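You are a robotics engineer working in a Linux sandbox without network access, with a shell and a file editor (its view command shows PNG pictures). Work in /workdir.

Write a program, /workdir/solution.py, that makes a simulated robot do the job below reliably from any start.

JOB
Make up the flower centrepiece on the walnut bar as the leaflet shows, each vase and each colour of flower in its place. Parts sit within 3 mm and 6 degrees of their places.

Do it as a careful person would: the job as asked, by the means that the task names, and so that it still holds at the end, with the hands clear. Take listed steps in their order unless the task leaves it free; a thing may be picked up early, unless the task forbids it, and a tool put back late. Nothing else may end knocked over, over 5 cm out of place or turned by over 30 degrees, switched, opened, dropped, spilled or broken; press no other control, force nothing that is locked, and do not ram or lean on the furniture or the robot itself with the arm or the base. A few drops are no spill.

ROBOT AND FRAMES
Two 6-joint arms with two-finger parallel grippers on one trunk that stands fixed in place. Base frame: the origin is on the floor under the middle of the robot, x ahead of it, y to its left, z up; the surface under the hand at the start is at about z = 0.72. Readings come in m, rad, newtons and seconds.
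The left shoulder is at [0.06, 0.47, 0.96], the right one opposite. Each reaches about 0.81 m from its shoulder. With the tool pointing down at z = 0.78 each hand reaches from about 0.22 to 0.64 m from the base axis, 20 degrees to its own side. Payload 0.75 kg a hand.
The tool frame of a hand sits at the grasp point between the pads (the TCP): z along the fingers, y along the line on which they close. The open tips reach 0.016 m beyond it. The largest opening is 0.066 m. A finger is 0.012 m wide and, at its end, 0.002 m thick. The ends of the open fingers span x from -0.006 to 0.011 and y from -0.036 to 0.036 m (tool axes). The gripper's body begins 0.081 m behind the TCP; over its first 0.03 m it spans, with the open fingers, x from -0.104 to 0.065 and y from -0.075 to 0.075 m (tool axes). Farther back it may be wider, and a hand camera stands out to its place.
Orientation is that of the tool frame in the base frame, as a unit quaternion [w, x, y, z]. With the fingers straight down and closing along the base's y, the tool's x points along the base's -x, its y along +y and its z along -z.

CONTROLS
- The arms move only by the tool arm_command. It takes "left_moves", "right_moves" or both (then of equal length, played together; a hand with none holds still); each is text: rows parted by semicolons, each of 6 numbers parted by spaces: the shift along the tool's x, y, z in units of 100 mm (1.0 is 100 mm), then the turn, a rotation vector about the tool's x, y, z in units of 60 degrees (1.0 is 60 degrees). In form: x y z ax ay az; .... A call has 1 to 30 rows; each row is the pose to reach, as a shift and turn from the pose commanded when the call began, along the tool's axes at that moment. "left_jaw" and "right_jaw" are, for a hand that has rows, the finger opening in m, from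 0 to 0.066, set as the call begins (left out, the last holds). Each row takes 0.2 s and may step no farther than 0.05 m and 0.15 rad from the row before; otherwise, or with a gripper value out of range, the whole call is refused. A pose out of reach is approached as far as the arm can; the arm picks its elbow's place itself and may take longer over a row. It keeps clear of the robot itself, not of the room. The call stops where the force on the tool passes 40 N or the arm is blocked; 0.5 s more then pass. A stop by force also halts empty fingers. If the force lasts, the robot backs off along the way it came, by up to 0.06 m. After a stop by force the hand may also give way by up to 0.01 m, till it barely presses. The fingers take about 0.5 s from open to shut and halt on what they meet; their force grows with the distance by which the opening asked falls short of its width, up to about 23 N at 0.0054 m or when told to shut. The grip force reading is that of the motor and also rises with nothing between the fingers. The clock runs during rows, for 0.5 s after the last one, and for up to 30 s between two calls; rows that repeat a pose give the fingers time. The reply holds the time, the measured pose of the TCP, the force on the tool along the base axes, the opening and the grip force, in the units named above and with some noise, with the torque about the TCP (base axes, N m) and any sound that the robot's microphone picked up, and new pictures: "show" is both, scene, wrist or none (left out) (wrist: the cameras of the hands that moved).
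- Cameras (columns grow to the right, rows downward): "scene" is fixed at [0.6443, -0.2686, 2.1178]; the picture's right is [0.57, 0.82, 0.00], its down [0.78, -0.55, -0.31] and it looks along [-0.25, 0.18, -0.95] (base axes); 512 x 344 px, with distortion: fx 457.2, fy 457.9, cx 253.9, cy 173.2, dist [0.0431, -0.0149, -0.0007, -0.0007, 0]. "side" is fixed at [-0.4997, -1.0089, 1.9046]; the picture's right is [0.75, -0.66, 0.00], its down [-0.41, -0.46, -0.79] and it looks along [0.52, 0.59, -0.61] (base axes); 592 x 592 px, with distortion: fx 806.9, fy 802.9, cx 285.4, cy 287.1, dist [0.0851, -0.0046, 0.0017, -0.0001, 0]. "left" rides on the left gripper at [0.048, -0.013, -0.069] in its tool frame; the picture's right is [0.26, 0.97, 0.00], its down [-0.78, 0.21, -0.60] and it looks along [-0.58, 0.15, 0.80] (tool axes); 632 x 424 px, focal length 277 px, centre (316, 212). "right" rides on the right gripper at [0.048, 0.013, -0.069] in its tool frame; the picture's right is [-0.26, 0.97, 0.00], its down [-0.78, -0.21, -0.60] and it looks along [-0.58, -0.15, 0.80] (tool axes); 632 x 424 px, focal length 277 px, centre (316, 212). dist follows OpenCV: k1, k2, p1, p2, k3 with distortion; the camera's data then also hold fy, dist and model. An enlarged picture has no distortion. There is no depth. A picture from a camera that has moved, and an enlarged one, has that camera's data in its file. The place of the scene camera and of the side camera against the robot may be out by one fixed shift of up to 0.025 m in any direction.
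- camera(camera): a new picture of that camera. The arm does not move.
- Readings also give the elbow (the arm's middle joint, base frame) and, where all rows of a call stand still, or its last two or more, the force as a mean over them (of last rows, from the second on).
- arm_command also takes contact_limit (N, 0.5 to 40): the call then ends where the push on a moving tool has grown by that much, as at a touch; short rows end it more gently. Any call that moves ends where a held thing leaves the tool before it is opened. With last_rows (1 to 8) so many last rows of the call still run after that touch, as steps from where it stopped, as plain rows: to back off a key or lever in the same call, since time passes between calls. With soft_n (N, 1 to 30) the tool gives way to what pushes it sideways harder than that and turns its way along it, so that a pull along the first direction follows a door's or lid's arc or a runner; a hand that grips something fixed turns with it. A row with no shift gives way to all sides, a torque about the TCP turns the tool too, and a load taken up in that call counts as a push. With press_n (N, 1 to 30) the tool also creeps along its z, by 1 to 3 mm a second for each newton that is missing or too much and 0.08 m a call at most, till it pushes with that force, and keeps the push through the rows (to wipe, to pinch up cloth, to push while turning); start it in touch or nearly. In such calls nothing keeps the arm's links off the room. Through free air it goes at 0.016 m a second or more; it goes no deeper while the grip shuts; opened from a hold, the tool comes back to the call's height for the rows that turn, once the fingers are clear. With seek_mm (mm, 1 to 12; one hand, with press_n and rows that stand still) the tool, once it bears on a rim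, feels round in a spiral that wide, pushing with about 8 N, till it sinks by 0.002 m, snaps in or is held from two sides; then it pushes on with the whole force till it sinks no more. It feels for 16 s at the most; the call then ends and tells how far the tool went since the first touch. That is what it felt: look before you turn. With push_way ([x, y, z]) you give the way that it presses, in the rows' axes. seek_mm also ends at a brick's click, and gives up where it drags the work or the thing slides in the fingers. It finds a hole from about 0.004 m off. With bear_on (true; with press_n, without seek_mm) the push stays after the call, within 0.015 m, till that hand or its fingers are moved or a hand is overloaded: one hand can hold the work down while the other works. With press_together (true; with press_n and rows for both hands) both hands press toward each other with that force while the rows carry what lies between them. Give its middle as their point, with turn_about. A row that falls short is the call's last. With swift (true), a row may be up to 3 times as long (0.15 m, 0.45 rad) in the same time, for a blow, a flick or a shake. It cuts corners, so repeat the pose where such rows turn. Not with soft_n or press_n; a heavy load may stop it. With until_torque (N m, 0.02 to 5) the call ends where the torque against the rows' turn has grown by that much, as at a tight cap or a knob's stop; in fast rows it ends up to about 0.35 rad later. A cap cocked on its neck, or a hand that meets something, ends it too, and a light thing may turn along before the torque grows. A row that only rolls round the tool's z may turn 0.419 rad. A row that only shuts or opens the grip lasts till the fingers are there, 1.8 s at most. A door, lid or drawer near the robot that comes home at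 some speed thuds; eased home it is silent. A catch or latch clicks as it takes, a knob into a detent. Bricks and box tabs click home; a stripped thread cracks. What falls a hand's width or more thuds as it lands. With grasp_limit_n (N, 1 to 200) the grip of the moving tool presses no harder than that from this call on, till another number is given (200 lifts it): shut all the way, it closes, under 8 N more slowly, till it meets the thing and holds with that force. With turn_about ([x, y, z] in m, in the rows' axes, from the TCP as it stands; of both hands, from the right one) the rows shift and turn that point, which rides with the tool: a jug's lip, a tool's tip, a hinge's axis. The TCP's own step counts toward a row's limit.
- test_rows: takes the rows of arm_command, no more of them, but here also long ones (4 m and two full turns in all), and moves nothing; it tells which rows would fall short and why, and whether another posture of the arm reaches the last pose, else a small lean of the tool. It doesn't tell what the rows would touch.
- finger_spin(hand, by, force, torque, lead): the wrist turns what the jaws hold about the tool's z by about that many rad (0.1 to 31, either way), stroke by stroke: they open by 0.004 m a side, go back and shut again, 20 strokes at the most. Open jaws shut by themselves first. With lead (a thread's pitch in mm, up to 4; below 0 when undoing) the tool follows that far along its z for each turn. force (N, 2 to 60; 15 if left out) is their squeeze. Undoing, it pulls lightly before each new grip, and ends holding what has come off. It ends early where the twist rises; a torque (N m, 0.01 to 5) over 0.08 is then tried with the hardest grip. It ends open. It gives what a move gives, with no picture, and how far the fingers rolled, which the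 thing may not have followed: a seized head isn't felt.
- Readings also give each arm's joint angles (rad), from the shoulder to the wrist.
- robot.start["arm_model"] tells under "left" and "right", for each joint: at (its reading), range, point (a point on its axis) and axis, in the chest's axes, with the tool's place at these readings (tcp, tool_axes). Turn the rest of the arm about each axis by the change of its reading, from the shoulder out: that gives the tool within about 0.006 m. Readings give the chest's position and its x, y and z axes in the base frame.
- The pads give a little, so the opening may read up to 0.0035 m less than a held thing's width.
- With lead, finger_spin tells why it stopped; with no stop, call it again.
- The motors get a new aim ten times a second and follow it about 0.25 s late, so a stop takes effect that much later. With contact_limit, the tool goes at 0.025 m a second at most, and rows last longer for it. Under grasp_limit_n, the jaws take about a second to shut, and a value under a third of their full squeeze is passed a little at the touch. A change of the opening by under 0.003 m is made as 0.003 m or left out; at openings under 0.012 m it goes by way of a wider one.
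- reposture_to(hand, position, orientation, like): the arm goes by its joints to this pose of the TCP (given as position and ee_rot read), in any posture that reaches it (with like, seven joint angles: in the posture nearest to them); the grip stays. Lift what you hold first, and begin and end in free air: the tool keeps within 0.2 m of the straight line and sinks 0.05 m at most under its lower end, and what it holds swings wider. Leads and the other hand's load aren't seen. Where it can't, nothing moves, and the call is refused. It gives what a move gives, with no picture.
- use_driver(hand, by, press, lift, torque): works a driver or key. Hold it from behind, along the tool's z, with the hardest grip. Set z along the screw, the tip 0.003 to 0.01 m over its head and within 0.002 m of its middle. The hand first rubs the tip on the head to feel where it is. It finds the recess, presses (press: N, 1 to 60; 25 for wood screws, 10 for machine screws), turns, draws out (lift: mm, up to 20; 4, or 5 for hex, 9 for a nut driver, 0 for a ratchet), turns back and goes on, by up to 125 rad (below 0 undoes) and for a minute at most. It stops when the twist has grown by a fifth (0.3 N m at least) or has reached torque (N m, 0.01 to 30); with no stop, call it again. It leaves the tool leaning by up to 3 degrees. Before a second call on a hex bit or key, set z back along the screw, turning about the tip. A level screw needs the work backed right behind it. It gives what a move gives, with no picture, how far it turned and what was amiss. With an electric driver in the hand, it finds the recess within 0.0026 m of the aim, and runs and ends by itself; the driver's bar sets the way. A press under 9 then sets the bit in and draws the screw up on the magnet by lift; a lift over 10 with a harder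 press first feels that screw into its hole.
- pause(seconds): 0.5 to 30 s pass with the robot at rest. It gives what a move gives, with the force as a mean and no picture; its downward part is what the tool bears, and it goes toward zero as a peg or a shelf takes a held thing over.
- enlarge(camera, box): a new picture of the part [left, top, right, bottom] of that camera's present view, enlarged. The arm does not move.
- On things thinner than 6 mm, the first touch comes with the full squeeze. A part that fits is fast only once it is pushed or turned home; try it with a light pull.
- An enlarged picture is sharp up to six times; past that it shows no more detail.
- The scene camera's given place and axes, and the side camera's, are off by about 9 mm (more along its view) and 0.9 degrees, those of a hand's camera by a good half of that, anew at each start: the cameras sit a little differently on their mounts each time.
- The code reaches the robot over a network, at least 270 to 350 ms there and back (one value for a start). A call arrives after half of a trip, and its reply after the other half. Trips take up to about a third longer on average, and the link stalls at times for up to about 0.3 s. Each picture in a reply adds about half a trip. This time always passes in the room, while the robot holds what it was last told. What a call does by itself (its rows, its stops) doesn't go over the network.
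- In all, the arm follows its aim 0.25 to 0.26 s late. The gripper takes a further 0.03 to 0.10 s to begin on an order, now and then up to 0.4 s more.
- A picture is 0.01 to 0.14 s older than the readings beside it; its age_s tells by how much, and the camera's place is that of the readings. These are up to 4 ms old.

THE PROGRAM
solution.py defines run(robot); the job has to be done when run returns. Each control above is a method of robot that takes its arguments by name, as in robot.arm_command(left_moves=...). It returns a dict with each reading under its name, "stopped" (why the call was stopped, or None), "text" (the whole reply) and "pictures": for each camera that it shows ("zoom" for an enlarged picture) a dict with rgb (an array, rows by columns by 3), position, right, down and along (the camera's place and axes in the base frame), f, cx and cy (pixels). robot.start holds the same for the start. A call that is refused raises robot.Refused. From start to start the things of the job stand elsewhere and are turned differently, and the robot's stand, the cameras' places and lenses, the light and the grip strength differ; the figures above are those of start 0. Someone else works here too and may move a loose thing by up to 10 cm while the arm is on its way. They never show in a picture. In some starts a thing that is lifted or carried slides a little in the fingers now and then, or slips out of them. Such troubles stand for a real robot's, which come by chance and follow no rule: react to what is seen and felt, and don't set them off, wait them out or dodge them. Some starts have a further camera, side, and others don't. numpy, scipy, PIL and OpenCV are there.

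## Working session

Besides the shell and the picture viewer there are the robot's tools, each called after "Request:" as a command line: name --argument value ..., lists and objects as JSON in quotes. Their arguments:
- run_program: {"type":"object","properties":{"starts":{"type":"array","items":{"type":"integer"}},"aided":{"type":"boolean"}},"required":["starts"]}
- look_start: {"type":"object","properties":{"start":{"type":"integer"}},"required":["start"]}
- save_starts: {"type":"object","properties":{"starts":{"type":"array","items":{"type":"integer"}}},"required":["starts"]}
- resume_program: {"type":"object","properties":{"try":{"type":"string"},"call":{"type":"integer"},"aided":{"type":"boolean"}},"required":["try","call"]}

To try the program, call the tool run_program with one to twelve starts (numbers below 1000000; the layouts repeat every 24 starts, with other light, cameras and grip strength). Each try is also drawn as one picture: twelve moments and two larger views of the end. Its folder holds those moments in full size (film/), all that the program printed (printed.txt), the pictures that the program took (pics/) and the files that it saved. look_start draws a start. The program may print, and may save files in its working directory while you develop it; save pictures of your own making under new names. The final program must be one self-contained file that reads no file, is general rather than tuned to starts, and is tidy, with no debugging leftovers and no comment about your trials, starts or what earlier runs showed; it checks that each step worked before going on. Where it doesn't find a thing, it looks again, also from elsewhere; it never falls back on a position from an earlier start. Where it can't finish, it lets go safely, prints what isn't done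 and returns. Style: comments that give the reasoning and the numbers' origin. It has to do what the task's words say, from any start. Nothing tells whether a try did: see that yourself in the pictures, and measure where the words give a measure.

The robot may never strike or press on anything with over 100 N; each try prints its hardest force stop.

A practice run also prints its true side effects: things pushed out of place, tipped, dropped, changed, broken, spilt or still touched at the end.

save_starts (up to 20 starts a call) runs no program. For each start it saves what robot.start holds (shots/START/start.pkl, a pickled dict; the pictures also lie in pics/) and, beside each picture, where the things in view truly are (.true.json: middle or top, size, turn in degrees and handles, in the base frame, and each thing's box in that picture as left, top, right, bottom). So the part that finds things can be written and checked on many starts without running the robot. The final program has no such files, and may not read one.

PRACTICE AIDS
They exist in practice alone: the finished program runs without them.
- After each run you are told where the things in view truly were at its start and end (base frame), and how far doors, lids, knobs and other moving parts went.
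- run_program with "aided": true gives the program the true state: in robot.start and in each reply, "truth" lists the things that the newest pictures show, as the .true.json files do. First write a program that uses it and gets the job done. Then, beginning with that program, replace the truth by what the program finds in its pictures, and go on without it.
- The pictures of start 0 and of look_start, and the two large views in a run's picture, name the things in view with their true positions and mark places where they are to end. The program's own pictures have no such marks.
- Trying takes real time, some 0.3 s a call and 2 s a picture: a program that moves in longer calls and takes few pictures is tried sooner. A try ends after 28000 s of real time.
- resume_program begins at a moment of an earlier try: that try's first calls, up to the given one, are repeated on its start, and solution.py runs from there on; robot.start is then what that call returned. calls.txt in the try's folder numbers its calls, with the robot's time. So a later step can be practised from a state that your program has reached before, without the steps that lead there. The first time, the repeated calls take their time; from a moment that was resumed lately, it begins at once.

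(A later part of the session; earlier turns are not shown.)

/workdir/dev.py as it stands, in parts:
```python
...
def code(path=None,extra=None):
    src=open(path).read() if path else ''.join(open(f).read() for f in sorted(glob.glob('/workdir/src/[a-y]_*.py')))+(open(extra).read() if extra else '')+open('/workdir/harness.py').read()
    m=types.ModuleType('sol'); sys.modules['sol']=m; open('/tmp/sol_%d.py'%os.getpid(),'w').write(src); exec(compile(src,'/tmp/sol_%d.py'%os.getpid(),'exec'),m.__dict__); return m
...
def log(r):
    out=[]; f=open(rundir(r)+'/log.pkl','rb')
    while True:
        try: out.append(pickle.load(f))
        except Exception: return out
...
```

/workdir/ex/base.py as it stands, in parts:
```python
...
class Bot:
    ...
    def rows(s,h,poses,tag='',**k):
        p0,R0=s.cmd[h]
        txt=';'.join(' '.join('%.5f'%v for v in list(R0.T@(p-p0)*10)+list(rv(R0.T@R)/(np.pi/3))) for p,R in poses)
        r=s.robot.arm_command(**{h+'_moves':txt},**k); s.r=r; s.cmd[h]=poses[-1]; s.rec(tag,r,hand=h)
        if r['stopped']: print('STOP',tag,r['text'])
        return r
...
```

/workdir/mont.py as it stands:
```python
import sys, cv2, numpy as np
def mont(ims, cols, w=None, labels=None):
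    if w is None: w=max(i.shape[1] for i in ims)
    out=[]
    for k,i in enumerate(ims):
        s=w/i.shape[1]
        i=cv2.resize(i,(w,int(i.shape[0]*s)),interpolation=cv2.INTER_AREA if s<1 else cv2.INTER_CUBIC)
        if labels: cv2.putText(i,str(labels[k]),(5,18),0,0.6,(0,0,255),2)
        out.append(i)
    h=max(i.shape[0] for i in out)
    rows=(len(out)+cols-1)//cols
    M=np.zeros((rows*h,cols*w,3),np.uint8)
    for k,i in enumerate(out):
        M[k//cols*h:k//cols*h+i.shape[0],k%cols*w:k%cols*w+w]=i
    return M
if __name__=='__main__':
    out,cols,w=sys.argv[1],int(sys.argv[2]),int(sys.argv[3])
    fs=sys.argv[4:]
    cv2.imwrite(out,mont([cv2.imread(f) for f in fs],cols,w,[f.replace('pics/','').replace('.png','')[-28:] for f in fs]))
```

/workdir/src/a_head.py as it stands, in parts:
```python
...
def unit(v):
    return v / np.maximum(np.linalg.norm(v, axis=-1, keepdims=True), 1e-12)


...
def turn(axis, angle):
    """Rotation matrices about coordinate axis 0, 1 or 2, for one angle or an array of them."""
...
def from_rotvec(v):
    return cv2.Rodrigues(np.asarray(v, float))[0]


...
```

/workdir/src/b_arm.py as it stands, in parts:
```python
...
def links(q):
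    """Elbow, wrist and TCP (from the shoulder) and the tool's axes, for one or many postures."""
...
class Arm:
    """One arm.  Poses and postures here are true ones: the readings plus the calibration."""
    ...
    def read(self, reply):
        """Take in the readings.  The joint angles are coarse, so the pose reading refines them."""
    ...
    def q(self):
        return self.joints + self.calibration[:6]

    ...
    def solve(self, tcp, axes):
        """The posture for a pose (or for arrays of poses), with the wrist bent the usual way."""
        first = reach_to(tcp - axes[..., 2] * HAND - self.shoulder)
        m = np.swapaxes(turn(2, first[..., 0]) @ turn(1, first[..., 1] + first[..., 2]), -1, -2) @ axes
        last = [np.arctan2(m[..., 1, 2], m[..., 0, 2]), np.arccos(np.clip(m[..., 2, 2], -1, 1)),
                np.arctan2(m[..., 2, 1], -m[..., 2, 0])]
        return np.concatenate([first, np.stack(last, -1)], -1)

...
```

```bash
cd /workdir
cat > ex/f1.py <<'E'
import sys; sys.path.insert(0,'/workdir')
import dev,numpy as np,glob
from scipy.spatial.transform import Rotation as Ro
S=dev.code(extra='/workdir/ex/t5.py')
class R: pass
def levers(q):
    e,w,t,_=S.links(q); c=(w*.45+t*.55); u=np.array([np.cos(q[0]),np.sin(q[0]),0])
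    fore=S.unit(w-e); ax=S.turn(2,q[0])@S.turn(1,q[1]+q[2])@S.turn(2,q[3]); 
    return np.array([0,(c@u+e@u+w@u)/2,((c-e)@u+.6*(w-e)@u)/1.3,np.cross(c-w,-S.UP)@fore,np.cross(c-w,-S.UP)@ax[:,1],0])
allX=[]
for d in sorted(glob.glob('/workdir/runs/01[0-1]*')):
    L=dev.log(d.split('/')[-1]); r=R(); r.start=L[0][2]; A={s:S.Arm(r,s) for s in('left','right')}; aim={}; rows={s:[] for s in A}
    for n,k,rep in L[1:]:
        if n=='reposture_to':
            w,x,y,z=k['orientation']; aim[k['hand']]=(np.array(k['position']),Ro.from_quat([x,y,z,w]).as_matrix())
        if n=='arm_command':
            for s,a in A.items():
                if s+'_moves' in k:
                    M=np.array([[float(v) for v in row.split()] for row in k[s+'_moves'].split(';')]); p,ax=aim[s]
                    Q=[a.solve(p+ax@m[:3]*.1,ax@S.from_rotvec(m[3:]*np.pi/3)) for m in M]; aim[s]=(p+ax@M[-1,:3]*.1,ax@S.from_rotvec(M[-1,3:]*np.pi/3))
                    a.read(rep)
                    if len(Q)>4 and abs(Q[-1]-Q[-2]).max()<.08: rows[s].append((a.joints-Q[-1],np.sign(Q[-1]-Q[-4])*(abs(Q[-1]-Q[-4])>.012),levers(Q[-1])))
    for s in A:
        E,D,G=map(np.array,zip(*rows[s])); allX.append((E,D,G))
E,D,G=[np.vstack(x) for x in zip(*allX)]
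for j in range(6):
    m=D[:,j]!=0; X=np.c_[np.ones(m.sum()),G[m,j],-D[m,j],-D[m,j]*abs(G[m,j])]; c=np.linalg.lstsq(X,E[m,j],rcond=None)[0]
    print(j,m.sum(),'const,lever,band,band*lever',(1e3*c).round(1),'res',(1e3*(E[m,j]-X@c).std()).round(1),'lever range',G[m,j].min().round(2),G[m,j].max().round(2))
E
python3 ex/f1.py
```

```text
0 218 const,lever,band,band*lever [0.2 0.  4.9 0. ] res 2.4 lever range 0.0 0.0
1 214 const,lever,band,band*lever [ 0.6 34.7  2.6 19.3] res 3.1 lever range 0.07 0.72
2 203 const,lever,band,band*lever [ 4.1 16.  -0.7 27.9] res 5.6 lever range 0.33 0.41
3 195 const,lever,band,band*lever [ -0.2 103.5   2.7   0.5] res 3.8 lever range -0.06 0.07
4 212 const,lever,band,band*lever [-0.1 73.5  1.6 31.7] res 4.2 lever range -0.05 0.07
5 231 const,lever,band,band*lever [0.3 0.  5.9 0. ] res 4.4 lever range 0.0 0.0
```

```bash
cd /workdir && ls -la . src ex && wc -l src/*.py
```

```text
.:
total 128
drwxr-xr-x  9 agent agent  4096 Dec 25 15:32 .
drwxr-xr-x 22 root  root   4096 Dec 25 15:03 ..
-rw-r--r--  1 agent agent   470 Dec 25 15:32 build.py
-rw-r--r--  1 agent agent  2057 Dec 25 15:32 dev.py
drwxr-xr-x  2 agent agent  4096 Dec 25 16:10 ex
-rw-r--r--  1 agent agent  1485 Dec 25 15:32 harness.py
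-rw-r--r--  1 agent agent   832 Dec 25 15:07 mont.py
drwxr-xr-x  2 agent agent  4096 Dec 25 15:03 pics
drwxr-xr-x 33 agent agent  4096 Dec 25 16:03 runs
drwxr-xr-x 26 agent agent  4096 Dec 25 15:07 shots
-rw-r--r--  1 agent agent 66450 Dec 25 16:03 solution.py
drwxr-xr-x  2 agent agent  4096 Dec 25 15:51 src
drwxr-xr-x  3 agent agent  4096 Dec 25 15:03 start0
-rw-r--r--  1 agent agent  1277 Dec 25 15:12 stats.py
drwxr-xr-x  2 agent agent  4096 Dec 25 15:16 v

ex:
total 104
drwxr-xr-x 2 agent agent 4096 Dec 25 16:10 .
drwxr-xr-x 9 agent agent 4096 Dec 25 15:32 ..
-rw-r--r-- 1 agent agent  421 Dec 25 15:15 a1.py
-rw-r--r-- 1 agent agent  571 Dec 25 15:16 a2.py
-rw-r--r-- 1 agent agent 2349 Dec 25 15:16 a3.py
-rw-r--r-- 1 agent agent 1089 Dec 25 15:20 a4.py
-rw-r--r-- 1 agent agent 1289 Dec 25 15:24 a5.py
-rw-r--r-- 1 agent agent  566 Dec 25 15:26 a6.py
-rw-r--r-- 1 agent agent 3052 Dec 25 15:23 base.py
-rw-r--r-- 1 agent agent 1091 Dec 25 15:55 common.py
-rw-r--r-- 1 agent agent 1340 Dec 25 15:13 e1.py
-rw-r--r-- 1 agent agent 1014 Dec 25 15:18 e2.py
-rw-r--r-- 1 agent agent 1029 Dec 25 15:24 e3.py
-rw-r--r-- 1 agent agent 1814 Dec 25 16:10 f1.py
-rw-r--r-- 1 agent agent 2049 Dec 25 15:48 p1.py
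-rw-r--r-- 1 agent agent  364 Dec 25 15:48 p2.py
-rw-r--r-- 1 agent agent  612 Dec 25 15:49 p3.py
-rw-r--r-- 1 agent agent  868 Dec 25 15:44 s1.py
-rw-r--r-- 1 agent agent 1006 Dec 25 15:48 s2.py
-rw-r--r-- 1 agent agent  843 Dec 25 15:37 t1.py
-rw-r--r-- 1 agent agent  427 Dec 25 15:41 t2.py
-rw-r--r-- 1 agent agent 3039 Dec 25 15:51 t3.py
-rw-r--r-- 1 agent agent 3179 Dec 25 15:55 t4.py
-rw-r--r-- 1 agent agent 1666 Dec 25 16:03 t5.py
-rw-r--r-- 1 agent agent 4788 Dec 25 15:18 vis.py

src:
total 96
drwxr-xr-x 2 agent agent  4096 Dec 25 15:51 .
drwxr-xr-x 9 agent agent  4096 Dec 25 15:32 ..
-rw-r--r-- 1 agent agent  2473 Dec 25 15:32 a_head.py
-rw-r--r-- 1 agent agent 12408 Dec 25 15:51 b_arm.py
-rw-r--r-- 1 agent agent  8770 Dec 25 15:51 c_view.py
-rw-r--r-- 1 agent agent  5316 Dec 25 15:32 d_things.py
-rw-r--r-- 1 agent agent  6751 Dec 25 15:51 e_parts.py
-rw-r--r-- 1 agent agent  4438 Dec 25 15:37 f_calib.py
-rw-r--r-- 1 agent agent  9175 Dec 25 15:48 g_survey.py
-rw-r--r-- 1 agent agent  5400 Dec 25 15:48 h_plan.py
-rw-r--r-- 1 agent agent  5806 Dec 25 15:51 i_table.py
-rw-r--r-- 1 agent agent  2762 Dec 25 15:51 j_skills.py
   77 src/a_head.py
  237 src/b_arm.py
  176 src/c_view.py
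  112 src/d_things.py
  147 src/e_parts.py
   90 src/f_calib.py
  164 src/g_survey.py
  107 src/h_plan.py
  107 src/i_table.py
   55 src/j_skills.py
 1272 total
```

```bash
cd /workdir && cat src/a_head.py src/b_arm.py
```

```text
"""Make up the flower centrepiece on the walnut bar.

The leaflet's steps, in order: three tall vases, four short vases, three candle cups, three
tealights, then the red, the yellow and the white flowers.

The sockets leave half a millimetre of play, far less than the error of the arms' readings, so
the program first calibrates both arms and all cameras on the bar, whose shape is known.  Parts
are found by the scene camera, measured again by the hand that takes them, and watched from the
side by the other hand while they go in.  All lengths are in metres, all angles in radians.
"""
import copy

import cv2
import numpy as np
from scipy.spatial.transform import Rotation

UP = np.array([0.0, 0.0, 1.0])
TABLE = 0.72  # the calibration ties the world frame to the table top at this height


class Setback(Exception):
    """A step did not work out; the job looks at the table again and makes a new plan."""


def unit(v):
    return v / np.maximum(np.linalg.norm(v, axis=-1, keepdims=True), 1e-12)


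def norm(v):
    return np.linalg.norm(v, axis=-1)


def turn(axis, angle):
    """Rotation matrices about coordinate axis 0, 1 or 2, for one angle or an array of them."""
    angle = np.asarray(angle, float)
    i, j = (axis + 1) % 3, (axis + 2) % 3
    m = np.zeros(angle.shape + (3, 3))
    m[..., axis, axis] = 1
    m[..., i, i] = m[..., j, j] = np.cos(angle)
    m[..., j, i] = np.sin(angle)
    m[..., i, j] = -m[..., j, i]
    return m


def from_rotvec(v):
    return cv2.Rodrigues(np.asarray(v, float))[0]


def to_rotvec(m):
    return Rotation.from_matrix(m).as_rotvec()


def frame_about(axis):
    """A right-handed frame whose z is the given axis; the identity for an upright one."""
    swing = np.cross(UP, axis)
    if norm(swing) < 1e-9:
        return np.eye(3) if axis[2] > 0 else turn(0, np.pi)
    return from_rotvec(unit(swing) * np.arctan2(norm(swing), axis[2]))


def angle_between(a, b):
    return np.arccos(np.clip(np.sum(unit(a) * unit(b), -1), -1, 1))


def tool_axes(heading, pitch):
    """Fingers down, then raised by pitch toward the heading; the hand's camera is underneath."""
    return turn(2, heading) @ turn(1, np.pi - np.asarray(pitch))


def grid(*axes):
    """All combinations of the given values, one to a row."""
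    return np.stack(np.meshgrid(*axes, indexing="ij"), -1).reshape(-1, len(axes))


def ring(count):
    a = (np.arange(count) + 0.3) * 2 * np.pi / count
    return np.stack([np.cos(a), np.sin(a), 0 * a], 1)


# ---------------------------------------------------------------------------------- the arms

# Link lengths as robot.start["arm_model"] gives them; the upper arm is cranked by 0.05955.
UPPER, CRANK = np.hypot(0.3, 0.05955), np.arctan2(0.05955, 0.3)
FOREARM, HAND = 0.3, 0.19974
# The joint ranges used: inside the arm's own, and away from the two singular postures
# (elbow stretched at CRANK, wrist straight at 0), where the controller would swing.
JOINT_LOW = np.array([-2.0, -1.5, 0.42, -2.75, 0.18, -2.85])
JOINT_HIGH = np.array([2.0, 1.17, 2.95, 2.75, 2.08, 2.85])
# Half the dead band that friction gives each joint, measured by moving it to and fro.
FRICTION = np.array([0.0045, 0.010, 0.007, 0.005, 0.003, 0.004])
JAW_MAX = 0.066
# Spread expected of: six joint zeros, the shoulder's place, the camera's place and its aim.
CALIBRATION_SPREAD = np.array([0.012] * 3 + [0.05] * 3 + [0.004] * 3 + [0.006] * 3 + [0.01] * 3)


def links(q):
    """Elbow, wrist and TCP (from the shoulder) and the tool's axes, for one or many postures."""
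    waist = turn(2, q[..., 0])
    elbow = (waist @ turn(1, q[..., 1] + CRANK))[..., 2] * UPPER
    forearm = waist @ turn(1, q[..., 1] + q[..., 2])
    wrist = elbow + forearm[..., 2] * FOREARM
    axes = forearm @ turn(2, q[..., 3]) @ turn(1, q[..., 4]) @ turn(2, q[..., 5])
    return elbow, wrist, wrist + axes[..., 2] * HAND, axes


def reach_to(wrist):
    """The first three joints that put the wrist there, elbow up; stretched if it is too far."""
    out = np.hypot(wrist[..., 0], wrist[..., 1])
    cos = np.clip((np.sum(wrist ** 2, -1) - UPPER ** 2 - FOREARM ** 2) / (2 * UPPER * FOREARM), -1, 1)
    bend = np.arccos(cos)
    lean = np.arctan2(out, wrist[..., 2]) - np.arctan2(FOREARM * np.sin(bend), UPPER + FOREARM * cos)
    return np.stack([np.arctan2(wrist[..., 1], wrist[..., 0]), lean - CRANK, bend + CRANK], -1)


class Arm:
    """One arm.  Poses and postures here are true ones: the readings plus the calibration."""

    def __init__(self, robot, side):
        self.robot, self.side = robot, side
        model = robot.start["arm_model"][side]
        self.mount = np.add(robot.start["chest position"], model["point"][1])
        self.out = 1 if side == "left" else -1  # the sign of y on this arm's side
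        self.mirror = np.array([-self.out, 1, 1, -self.out, 1, -self.out], float)
        self.calibration = np.zeros(15)
        self.held = None  # the part in the fingers
        self.grip = None  # a copy of that part in tool axes
        self.read(robot.start)
        self.jaw = JAW_MAX
        self.aim = self.joints.copy()  # the joint readings last commanded
        self.sag = np.zeros(6)  # reading less aim, at the middle of the dead band
        self.side_of_band = np.zeros(6)

    def read(self, reply):
        """Take in the readings.  The joint angles are coarse, so the pose reading refines them."""
        w, x, y, z = reply[self.side + "_ee_rot"]
        axes = Rotation.from_quat([x, y, z, w]).as_matrix()
        q = np.array(reply[self.side + "_joint angles"])[[0, 1, 3, 4, 5, 6]] * self.mirror
        _, _, tcp, turned = links(q + np.vstack([np.zeros(6), 1e-5 * np.eye(6)]))
        # Errors in units of the readings' steadiness: 0.1 mm, 0.7 mrad, and 0.6 mrad a joint.
        error = np.hstack([(tcp + self.mount - reply[self.side + "_position"]) / 1e-4,
                           to_rotvec(turned @ axes.T) / 7e-4])
        slope = (error[1:] - error[0]).T / 1e-5
        self.joints = q - np.linalg.solve(slope.T @ slope + np.eye(6) / 6e-4 ** 2, slope.T @ error[0])
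        self.width = reply[self.side + "_grip_width"]

    @property
    def shoulder(self):
        return self.mount + self.calibration[6:9]

    @property
    def q(self):
        return self.joints + self.calibration[:6]

    def pose(self, q=None):
        _, _, tcp, axes = links(self.q if q is None else q)
        return tcp + self.shoulder, axes

    def hold(self, part):
        """Note how the part lies in the fingers."""
        tcp, axes = self.pose()
        self.held, self.grip = part, part.at((part.foot - tcp) @ axes, part.axis @ axes)

    def carried(self):
        """The held part, brought up to date with the hand's pose."""
        tcp, axes = self.pose()
        self.held.foot, self.held.axis = tcp + axes @ self.grip.foot, axes @ self.grip.axis
        return self.held

    def solve(self, tcp, axes):
        """The posture for a pose (or for arrays of poses), with the wrist bent the usual way."""
        first = reach_to(tcp - axes[..., 2] * HAND - self.shoulder)
        m = np.swapaxes(turn(2, first[..., 0]) @ turn(1, first[..., 1] + first[..., 2]), -1, -2) @ axes
        last = [np.arctan2(m[..., 1, 2], m[..., 0, 2]), np.arccos(np.clip(m[..., 2, 2], -1, 1)),
                np.arctan2(m[..., 2, 1], -m[..., 2, 0])]
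        return np.concatenate([first, np.stack(last, -1)], -1)

    def room(self, q):
        """How far the posture is inside the ranges used; below zero it is not to be taken."""
        q = q - self.calibration[:6]
        return np.minimum(q - JOINT_LOW, JOINT_HIGH - q).min(-1)

    def settle_at(self, q):
        """Go to a posture by the one absolute command, after which the aim is known exactly."""
        self.aim = q - self.calibration[:6]
        _, _, tcp, axes = links(self.aim)
        x, y, z, w = Rotation.from_matrix(axes).as_quat()
        self.read(self.robot.reposture_to(
            hand=self.side, position=(tcp + self.mount).tolist(), orientation=[w, x, y, z],
            like=np.insert(self.aim * self.mirror, 2, 0.0).tolist()))
        self.sag = self.joints - self.aim
        self.side_of_band = np.zeros(6)

    def send(self, aims, jaw=None, **options):
        """Command joint readings, one to a row; steps too long for a row are split."""
        rows = [self.aim]
        for aim in aims:
            _, _, tcp, axes = links(np.array([rows[-1], aim]))
            count = int(max(norm(tcp[1] - tcp[0]) / 0.042, norm(to_rotvec(axes[0].T @ axes[1])) / 0.125,
                            abs(aim - rows[-1]).max() / 0.2)) + 1
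            rows += list(np.linspace(rows[-1], aim, count + 1)[1:])
        if jaw is not None:
            self.jaw = float(np.clip(jaw, 0, JAW_MAX))
            options[self.side + "_jaw"] = self.jaw
        for first in range(1, len(rows), 30):
            _, _, tcp, axes = links(np.array(rows[first - 1:first + 30]))
            moves = np.hstack([(tcp[1:] - tcp[0]) @ axes[0] / 0.1,
                               to_rotvec(axes[0].T @ axes[1:]) / (np.pi / 3)])
            options[self.side + "_moves"] = ";".join(" ".join("%.6f" % v for v in row) for row in moves)
            reply = self.robot.arm_command(**options)
            self.read(reply)
            self.aim = rows[min(first + 29, len(rows) - 1)]
            if reply["stopped"]:
                note("STOP", self.side, reply["text"])  #DBG
                self.aim = self.joints - self.sag
                self.side_of_band = np.zeros(6)
                raise Setback("the %s arm stopped: %s" % (self.side, reply["stopped"]))
        return reply

    def aims_for(self, path):
        """Aims that lead each joint by its friction, on the side to which it is moving."""
        aims, last = [], self.q
        for q in path:
            moves = abs(q - last) > 0.0008
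            self.side_of_band = np.where(moves, np.sign(q - last), self.side_of_band)
            last = np.where(moves, q, last)
            aims.append(q - self.calibration[:6] - self.sag + self.side_of_band * FRICTION)
        return aims

    def follow(self, path, learn=0.7, **options):
        """Follow postures through free air, and learn from the end how the joints sag here."""
        reply = self.send(self.aims_for(path), **options)
        self.sag = np.clip(self.sag + learn * (self.q - path[-1]), -0.05, 0.05)
        return reply

    def line(self, tcp, axes, step):
        """Postures along the straight line from the present pose, slowing down at its end."""
        here, turned = self.pose()
        swing = to_rotvec(turned.T @ axes)
        count = int(max(norm(tcp - here), 0.2 * norm(swing)) / step) + 1
        share = np.r_[np.arange(1, count) / count, 1 - 0.3 / count, 1] if count > 1 else np.ones(1)
        path = self.solve(here + share[:, None] * (tcp - here),
                          turned @ Rotation.from_rotvec(share[:, None] * swing).as_matrix())
        if self.room(path[-1]) < -0.16 or abs(np.diff(np.vstack([self.q, path]), axis=0)).max() > 0.7:
            raise Setback("the %s arm cannot follow the line" % self.side)
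        return list(path)

    def glide(self, tcp, axes, step=0.008, **options):
        return self.follow(self.line(tcp, axes, step), **options)

    def home_in(self, tcp, axes, within=0.001, point=np.zeros(3), tries=8):
        """Bring a point of the tool (given in its axes) to where it lies at this pose.

        Every joint moves in small jumps, so once the tool's direction is good to about half a
        degree the wrist joints are left at rest and the three big joints do the rest.
        """
        goal = tcp + axes @ point
        for _ in range(tries):
            here, turned = self.pose()
            aimed = norm(to_rotvec(turned.T @ axes)) < 0.013
            miss = goal - here - turned @ point
            if aimed and norm(miss * [1, 1, 0.6]) < within:
                break
            if aimed:
                near, near_axes = self.pose(self.q + 1e-4 * np.eye(6)[:3])
                slope = (near + near_axes @ point - here - turned @ point).T / 1e-4
                self.side_of_band[3:] *= 0.5
                q = self.q + np.r_[np.linalg.solve(slope.T @ slope + 0.002 * np.eye(3), slope.T @ miss), 0, 0, 0]
            else:
                q = self.solve(tcp, axes)
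            self.follow([q], learn=0.6)
        here, turned = self.pose()
        return norm(goal - here - turned @ point)

    def look(self, point=None, size=None):
        """A picture from rest; enlarged to show that much around a point, if one is given."""
        if point is None:
            reply = self.robot.arm_command(**{self.side + "_moves": "0 0 0 0 0 0", "show": "wrist"})
            self.read(reply)
            self.view = View(reply["pictures"][self.side], self)
            return self.view
        self.read(self.robot.pause(seconds=0.5))
        self.view.joints = self.joints
        box = self.view.at(*self.view.placed(self.calibration)).box_around(point, size)
        return View(self.robot.enlarge(camera=self.side, box=box)["pictures"]["zoom"], self)

    def set_jaw(self, width, **options):
        """Open or shut on the spot; four rows cover the fingers' delay and travel."""
        return self.send([self.aim] * 4, jaw=width, **options)

    def swing(self, start, goal, rise=0.0, count=24):
        """Postures for a long move: the wrist sweeps round the shoulder, with a hump of rise."""
        share = np.linspace(0, 1, count + 1)[1:]
        share = (share ** 2 * (3 - 2 * share))[:, None]
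        path = start + share * (goal - start)
        _, wrist, _, _ = links(np.array([start, goal]))
        ends = np.stack([np.hypot(wrist[:, 0], wrist[:, 1]), wrist[:, 2]], 1)
        out, height = (ends[0] + share * (ends[1] - ends[0])).T
        height = height + rise * np.sqrt(np.sin(np.pi * share[:, 0]).clip(0))
        out = np.minimum(out, np.sqrt(np.maximum(max(0.595, norm(wrist).max()) ** 2 - height ** 2, 0.01)))
        path[:, :3] = reach_to(np.stack([out * np.cos(path[:, 0]), out * np.sin(path[:, 0]), height], 1))
        return path

    def raised(self, q, height):
        """Postures from q straight up to that height of the TCP, drawn in where the reach ends."""
        tcp, axes = self.pose(q)
        lifts = np.linspace(0, max(height - tcp[2], 0), int(max(height - tcp[2], 0) / 0.02) + 2)
        wrist = tcp + lifts[:, None] * UP - axes[:, 2] * HAND - self.shoulder
        most = np.sqrt(max(0.598, norm(wrist[0])) ** 2 - wrist[:, 2] ** 2)
        wrist[:, :2] *= np.minimum(most / norm(wrist[:, :2]), 1)[:, None]
        return self.solve(wrist + axes[:, 2] * HAND + self.shoulder, np.broadcast_to(axes, (len(lifts), 3, 3)))

    def parked(self):
        """Folded beside the shoulder, out of the scene camera's way and the other arm's."""
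        return self.solve(self.mount + [0.17, 0.02 * self.out, 0.14], tool_axes(0.1 * self.out, 0.1))
```

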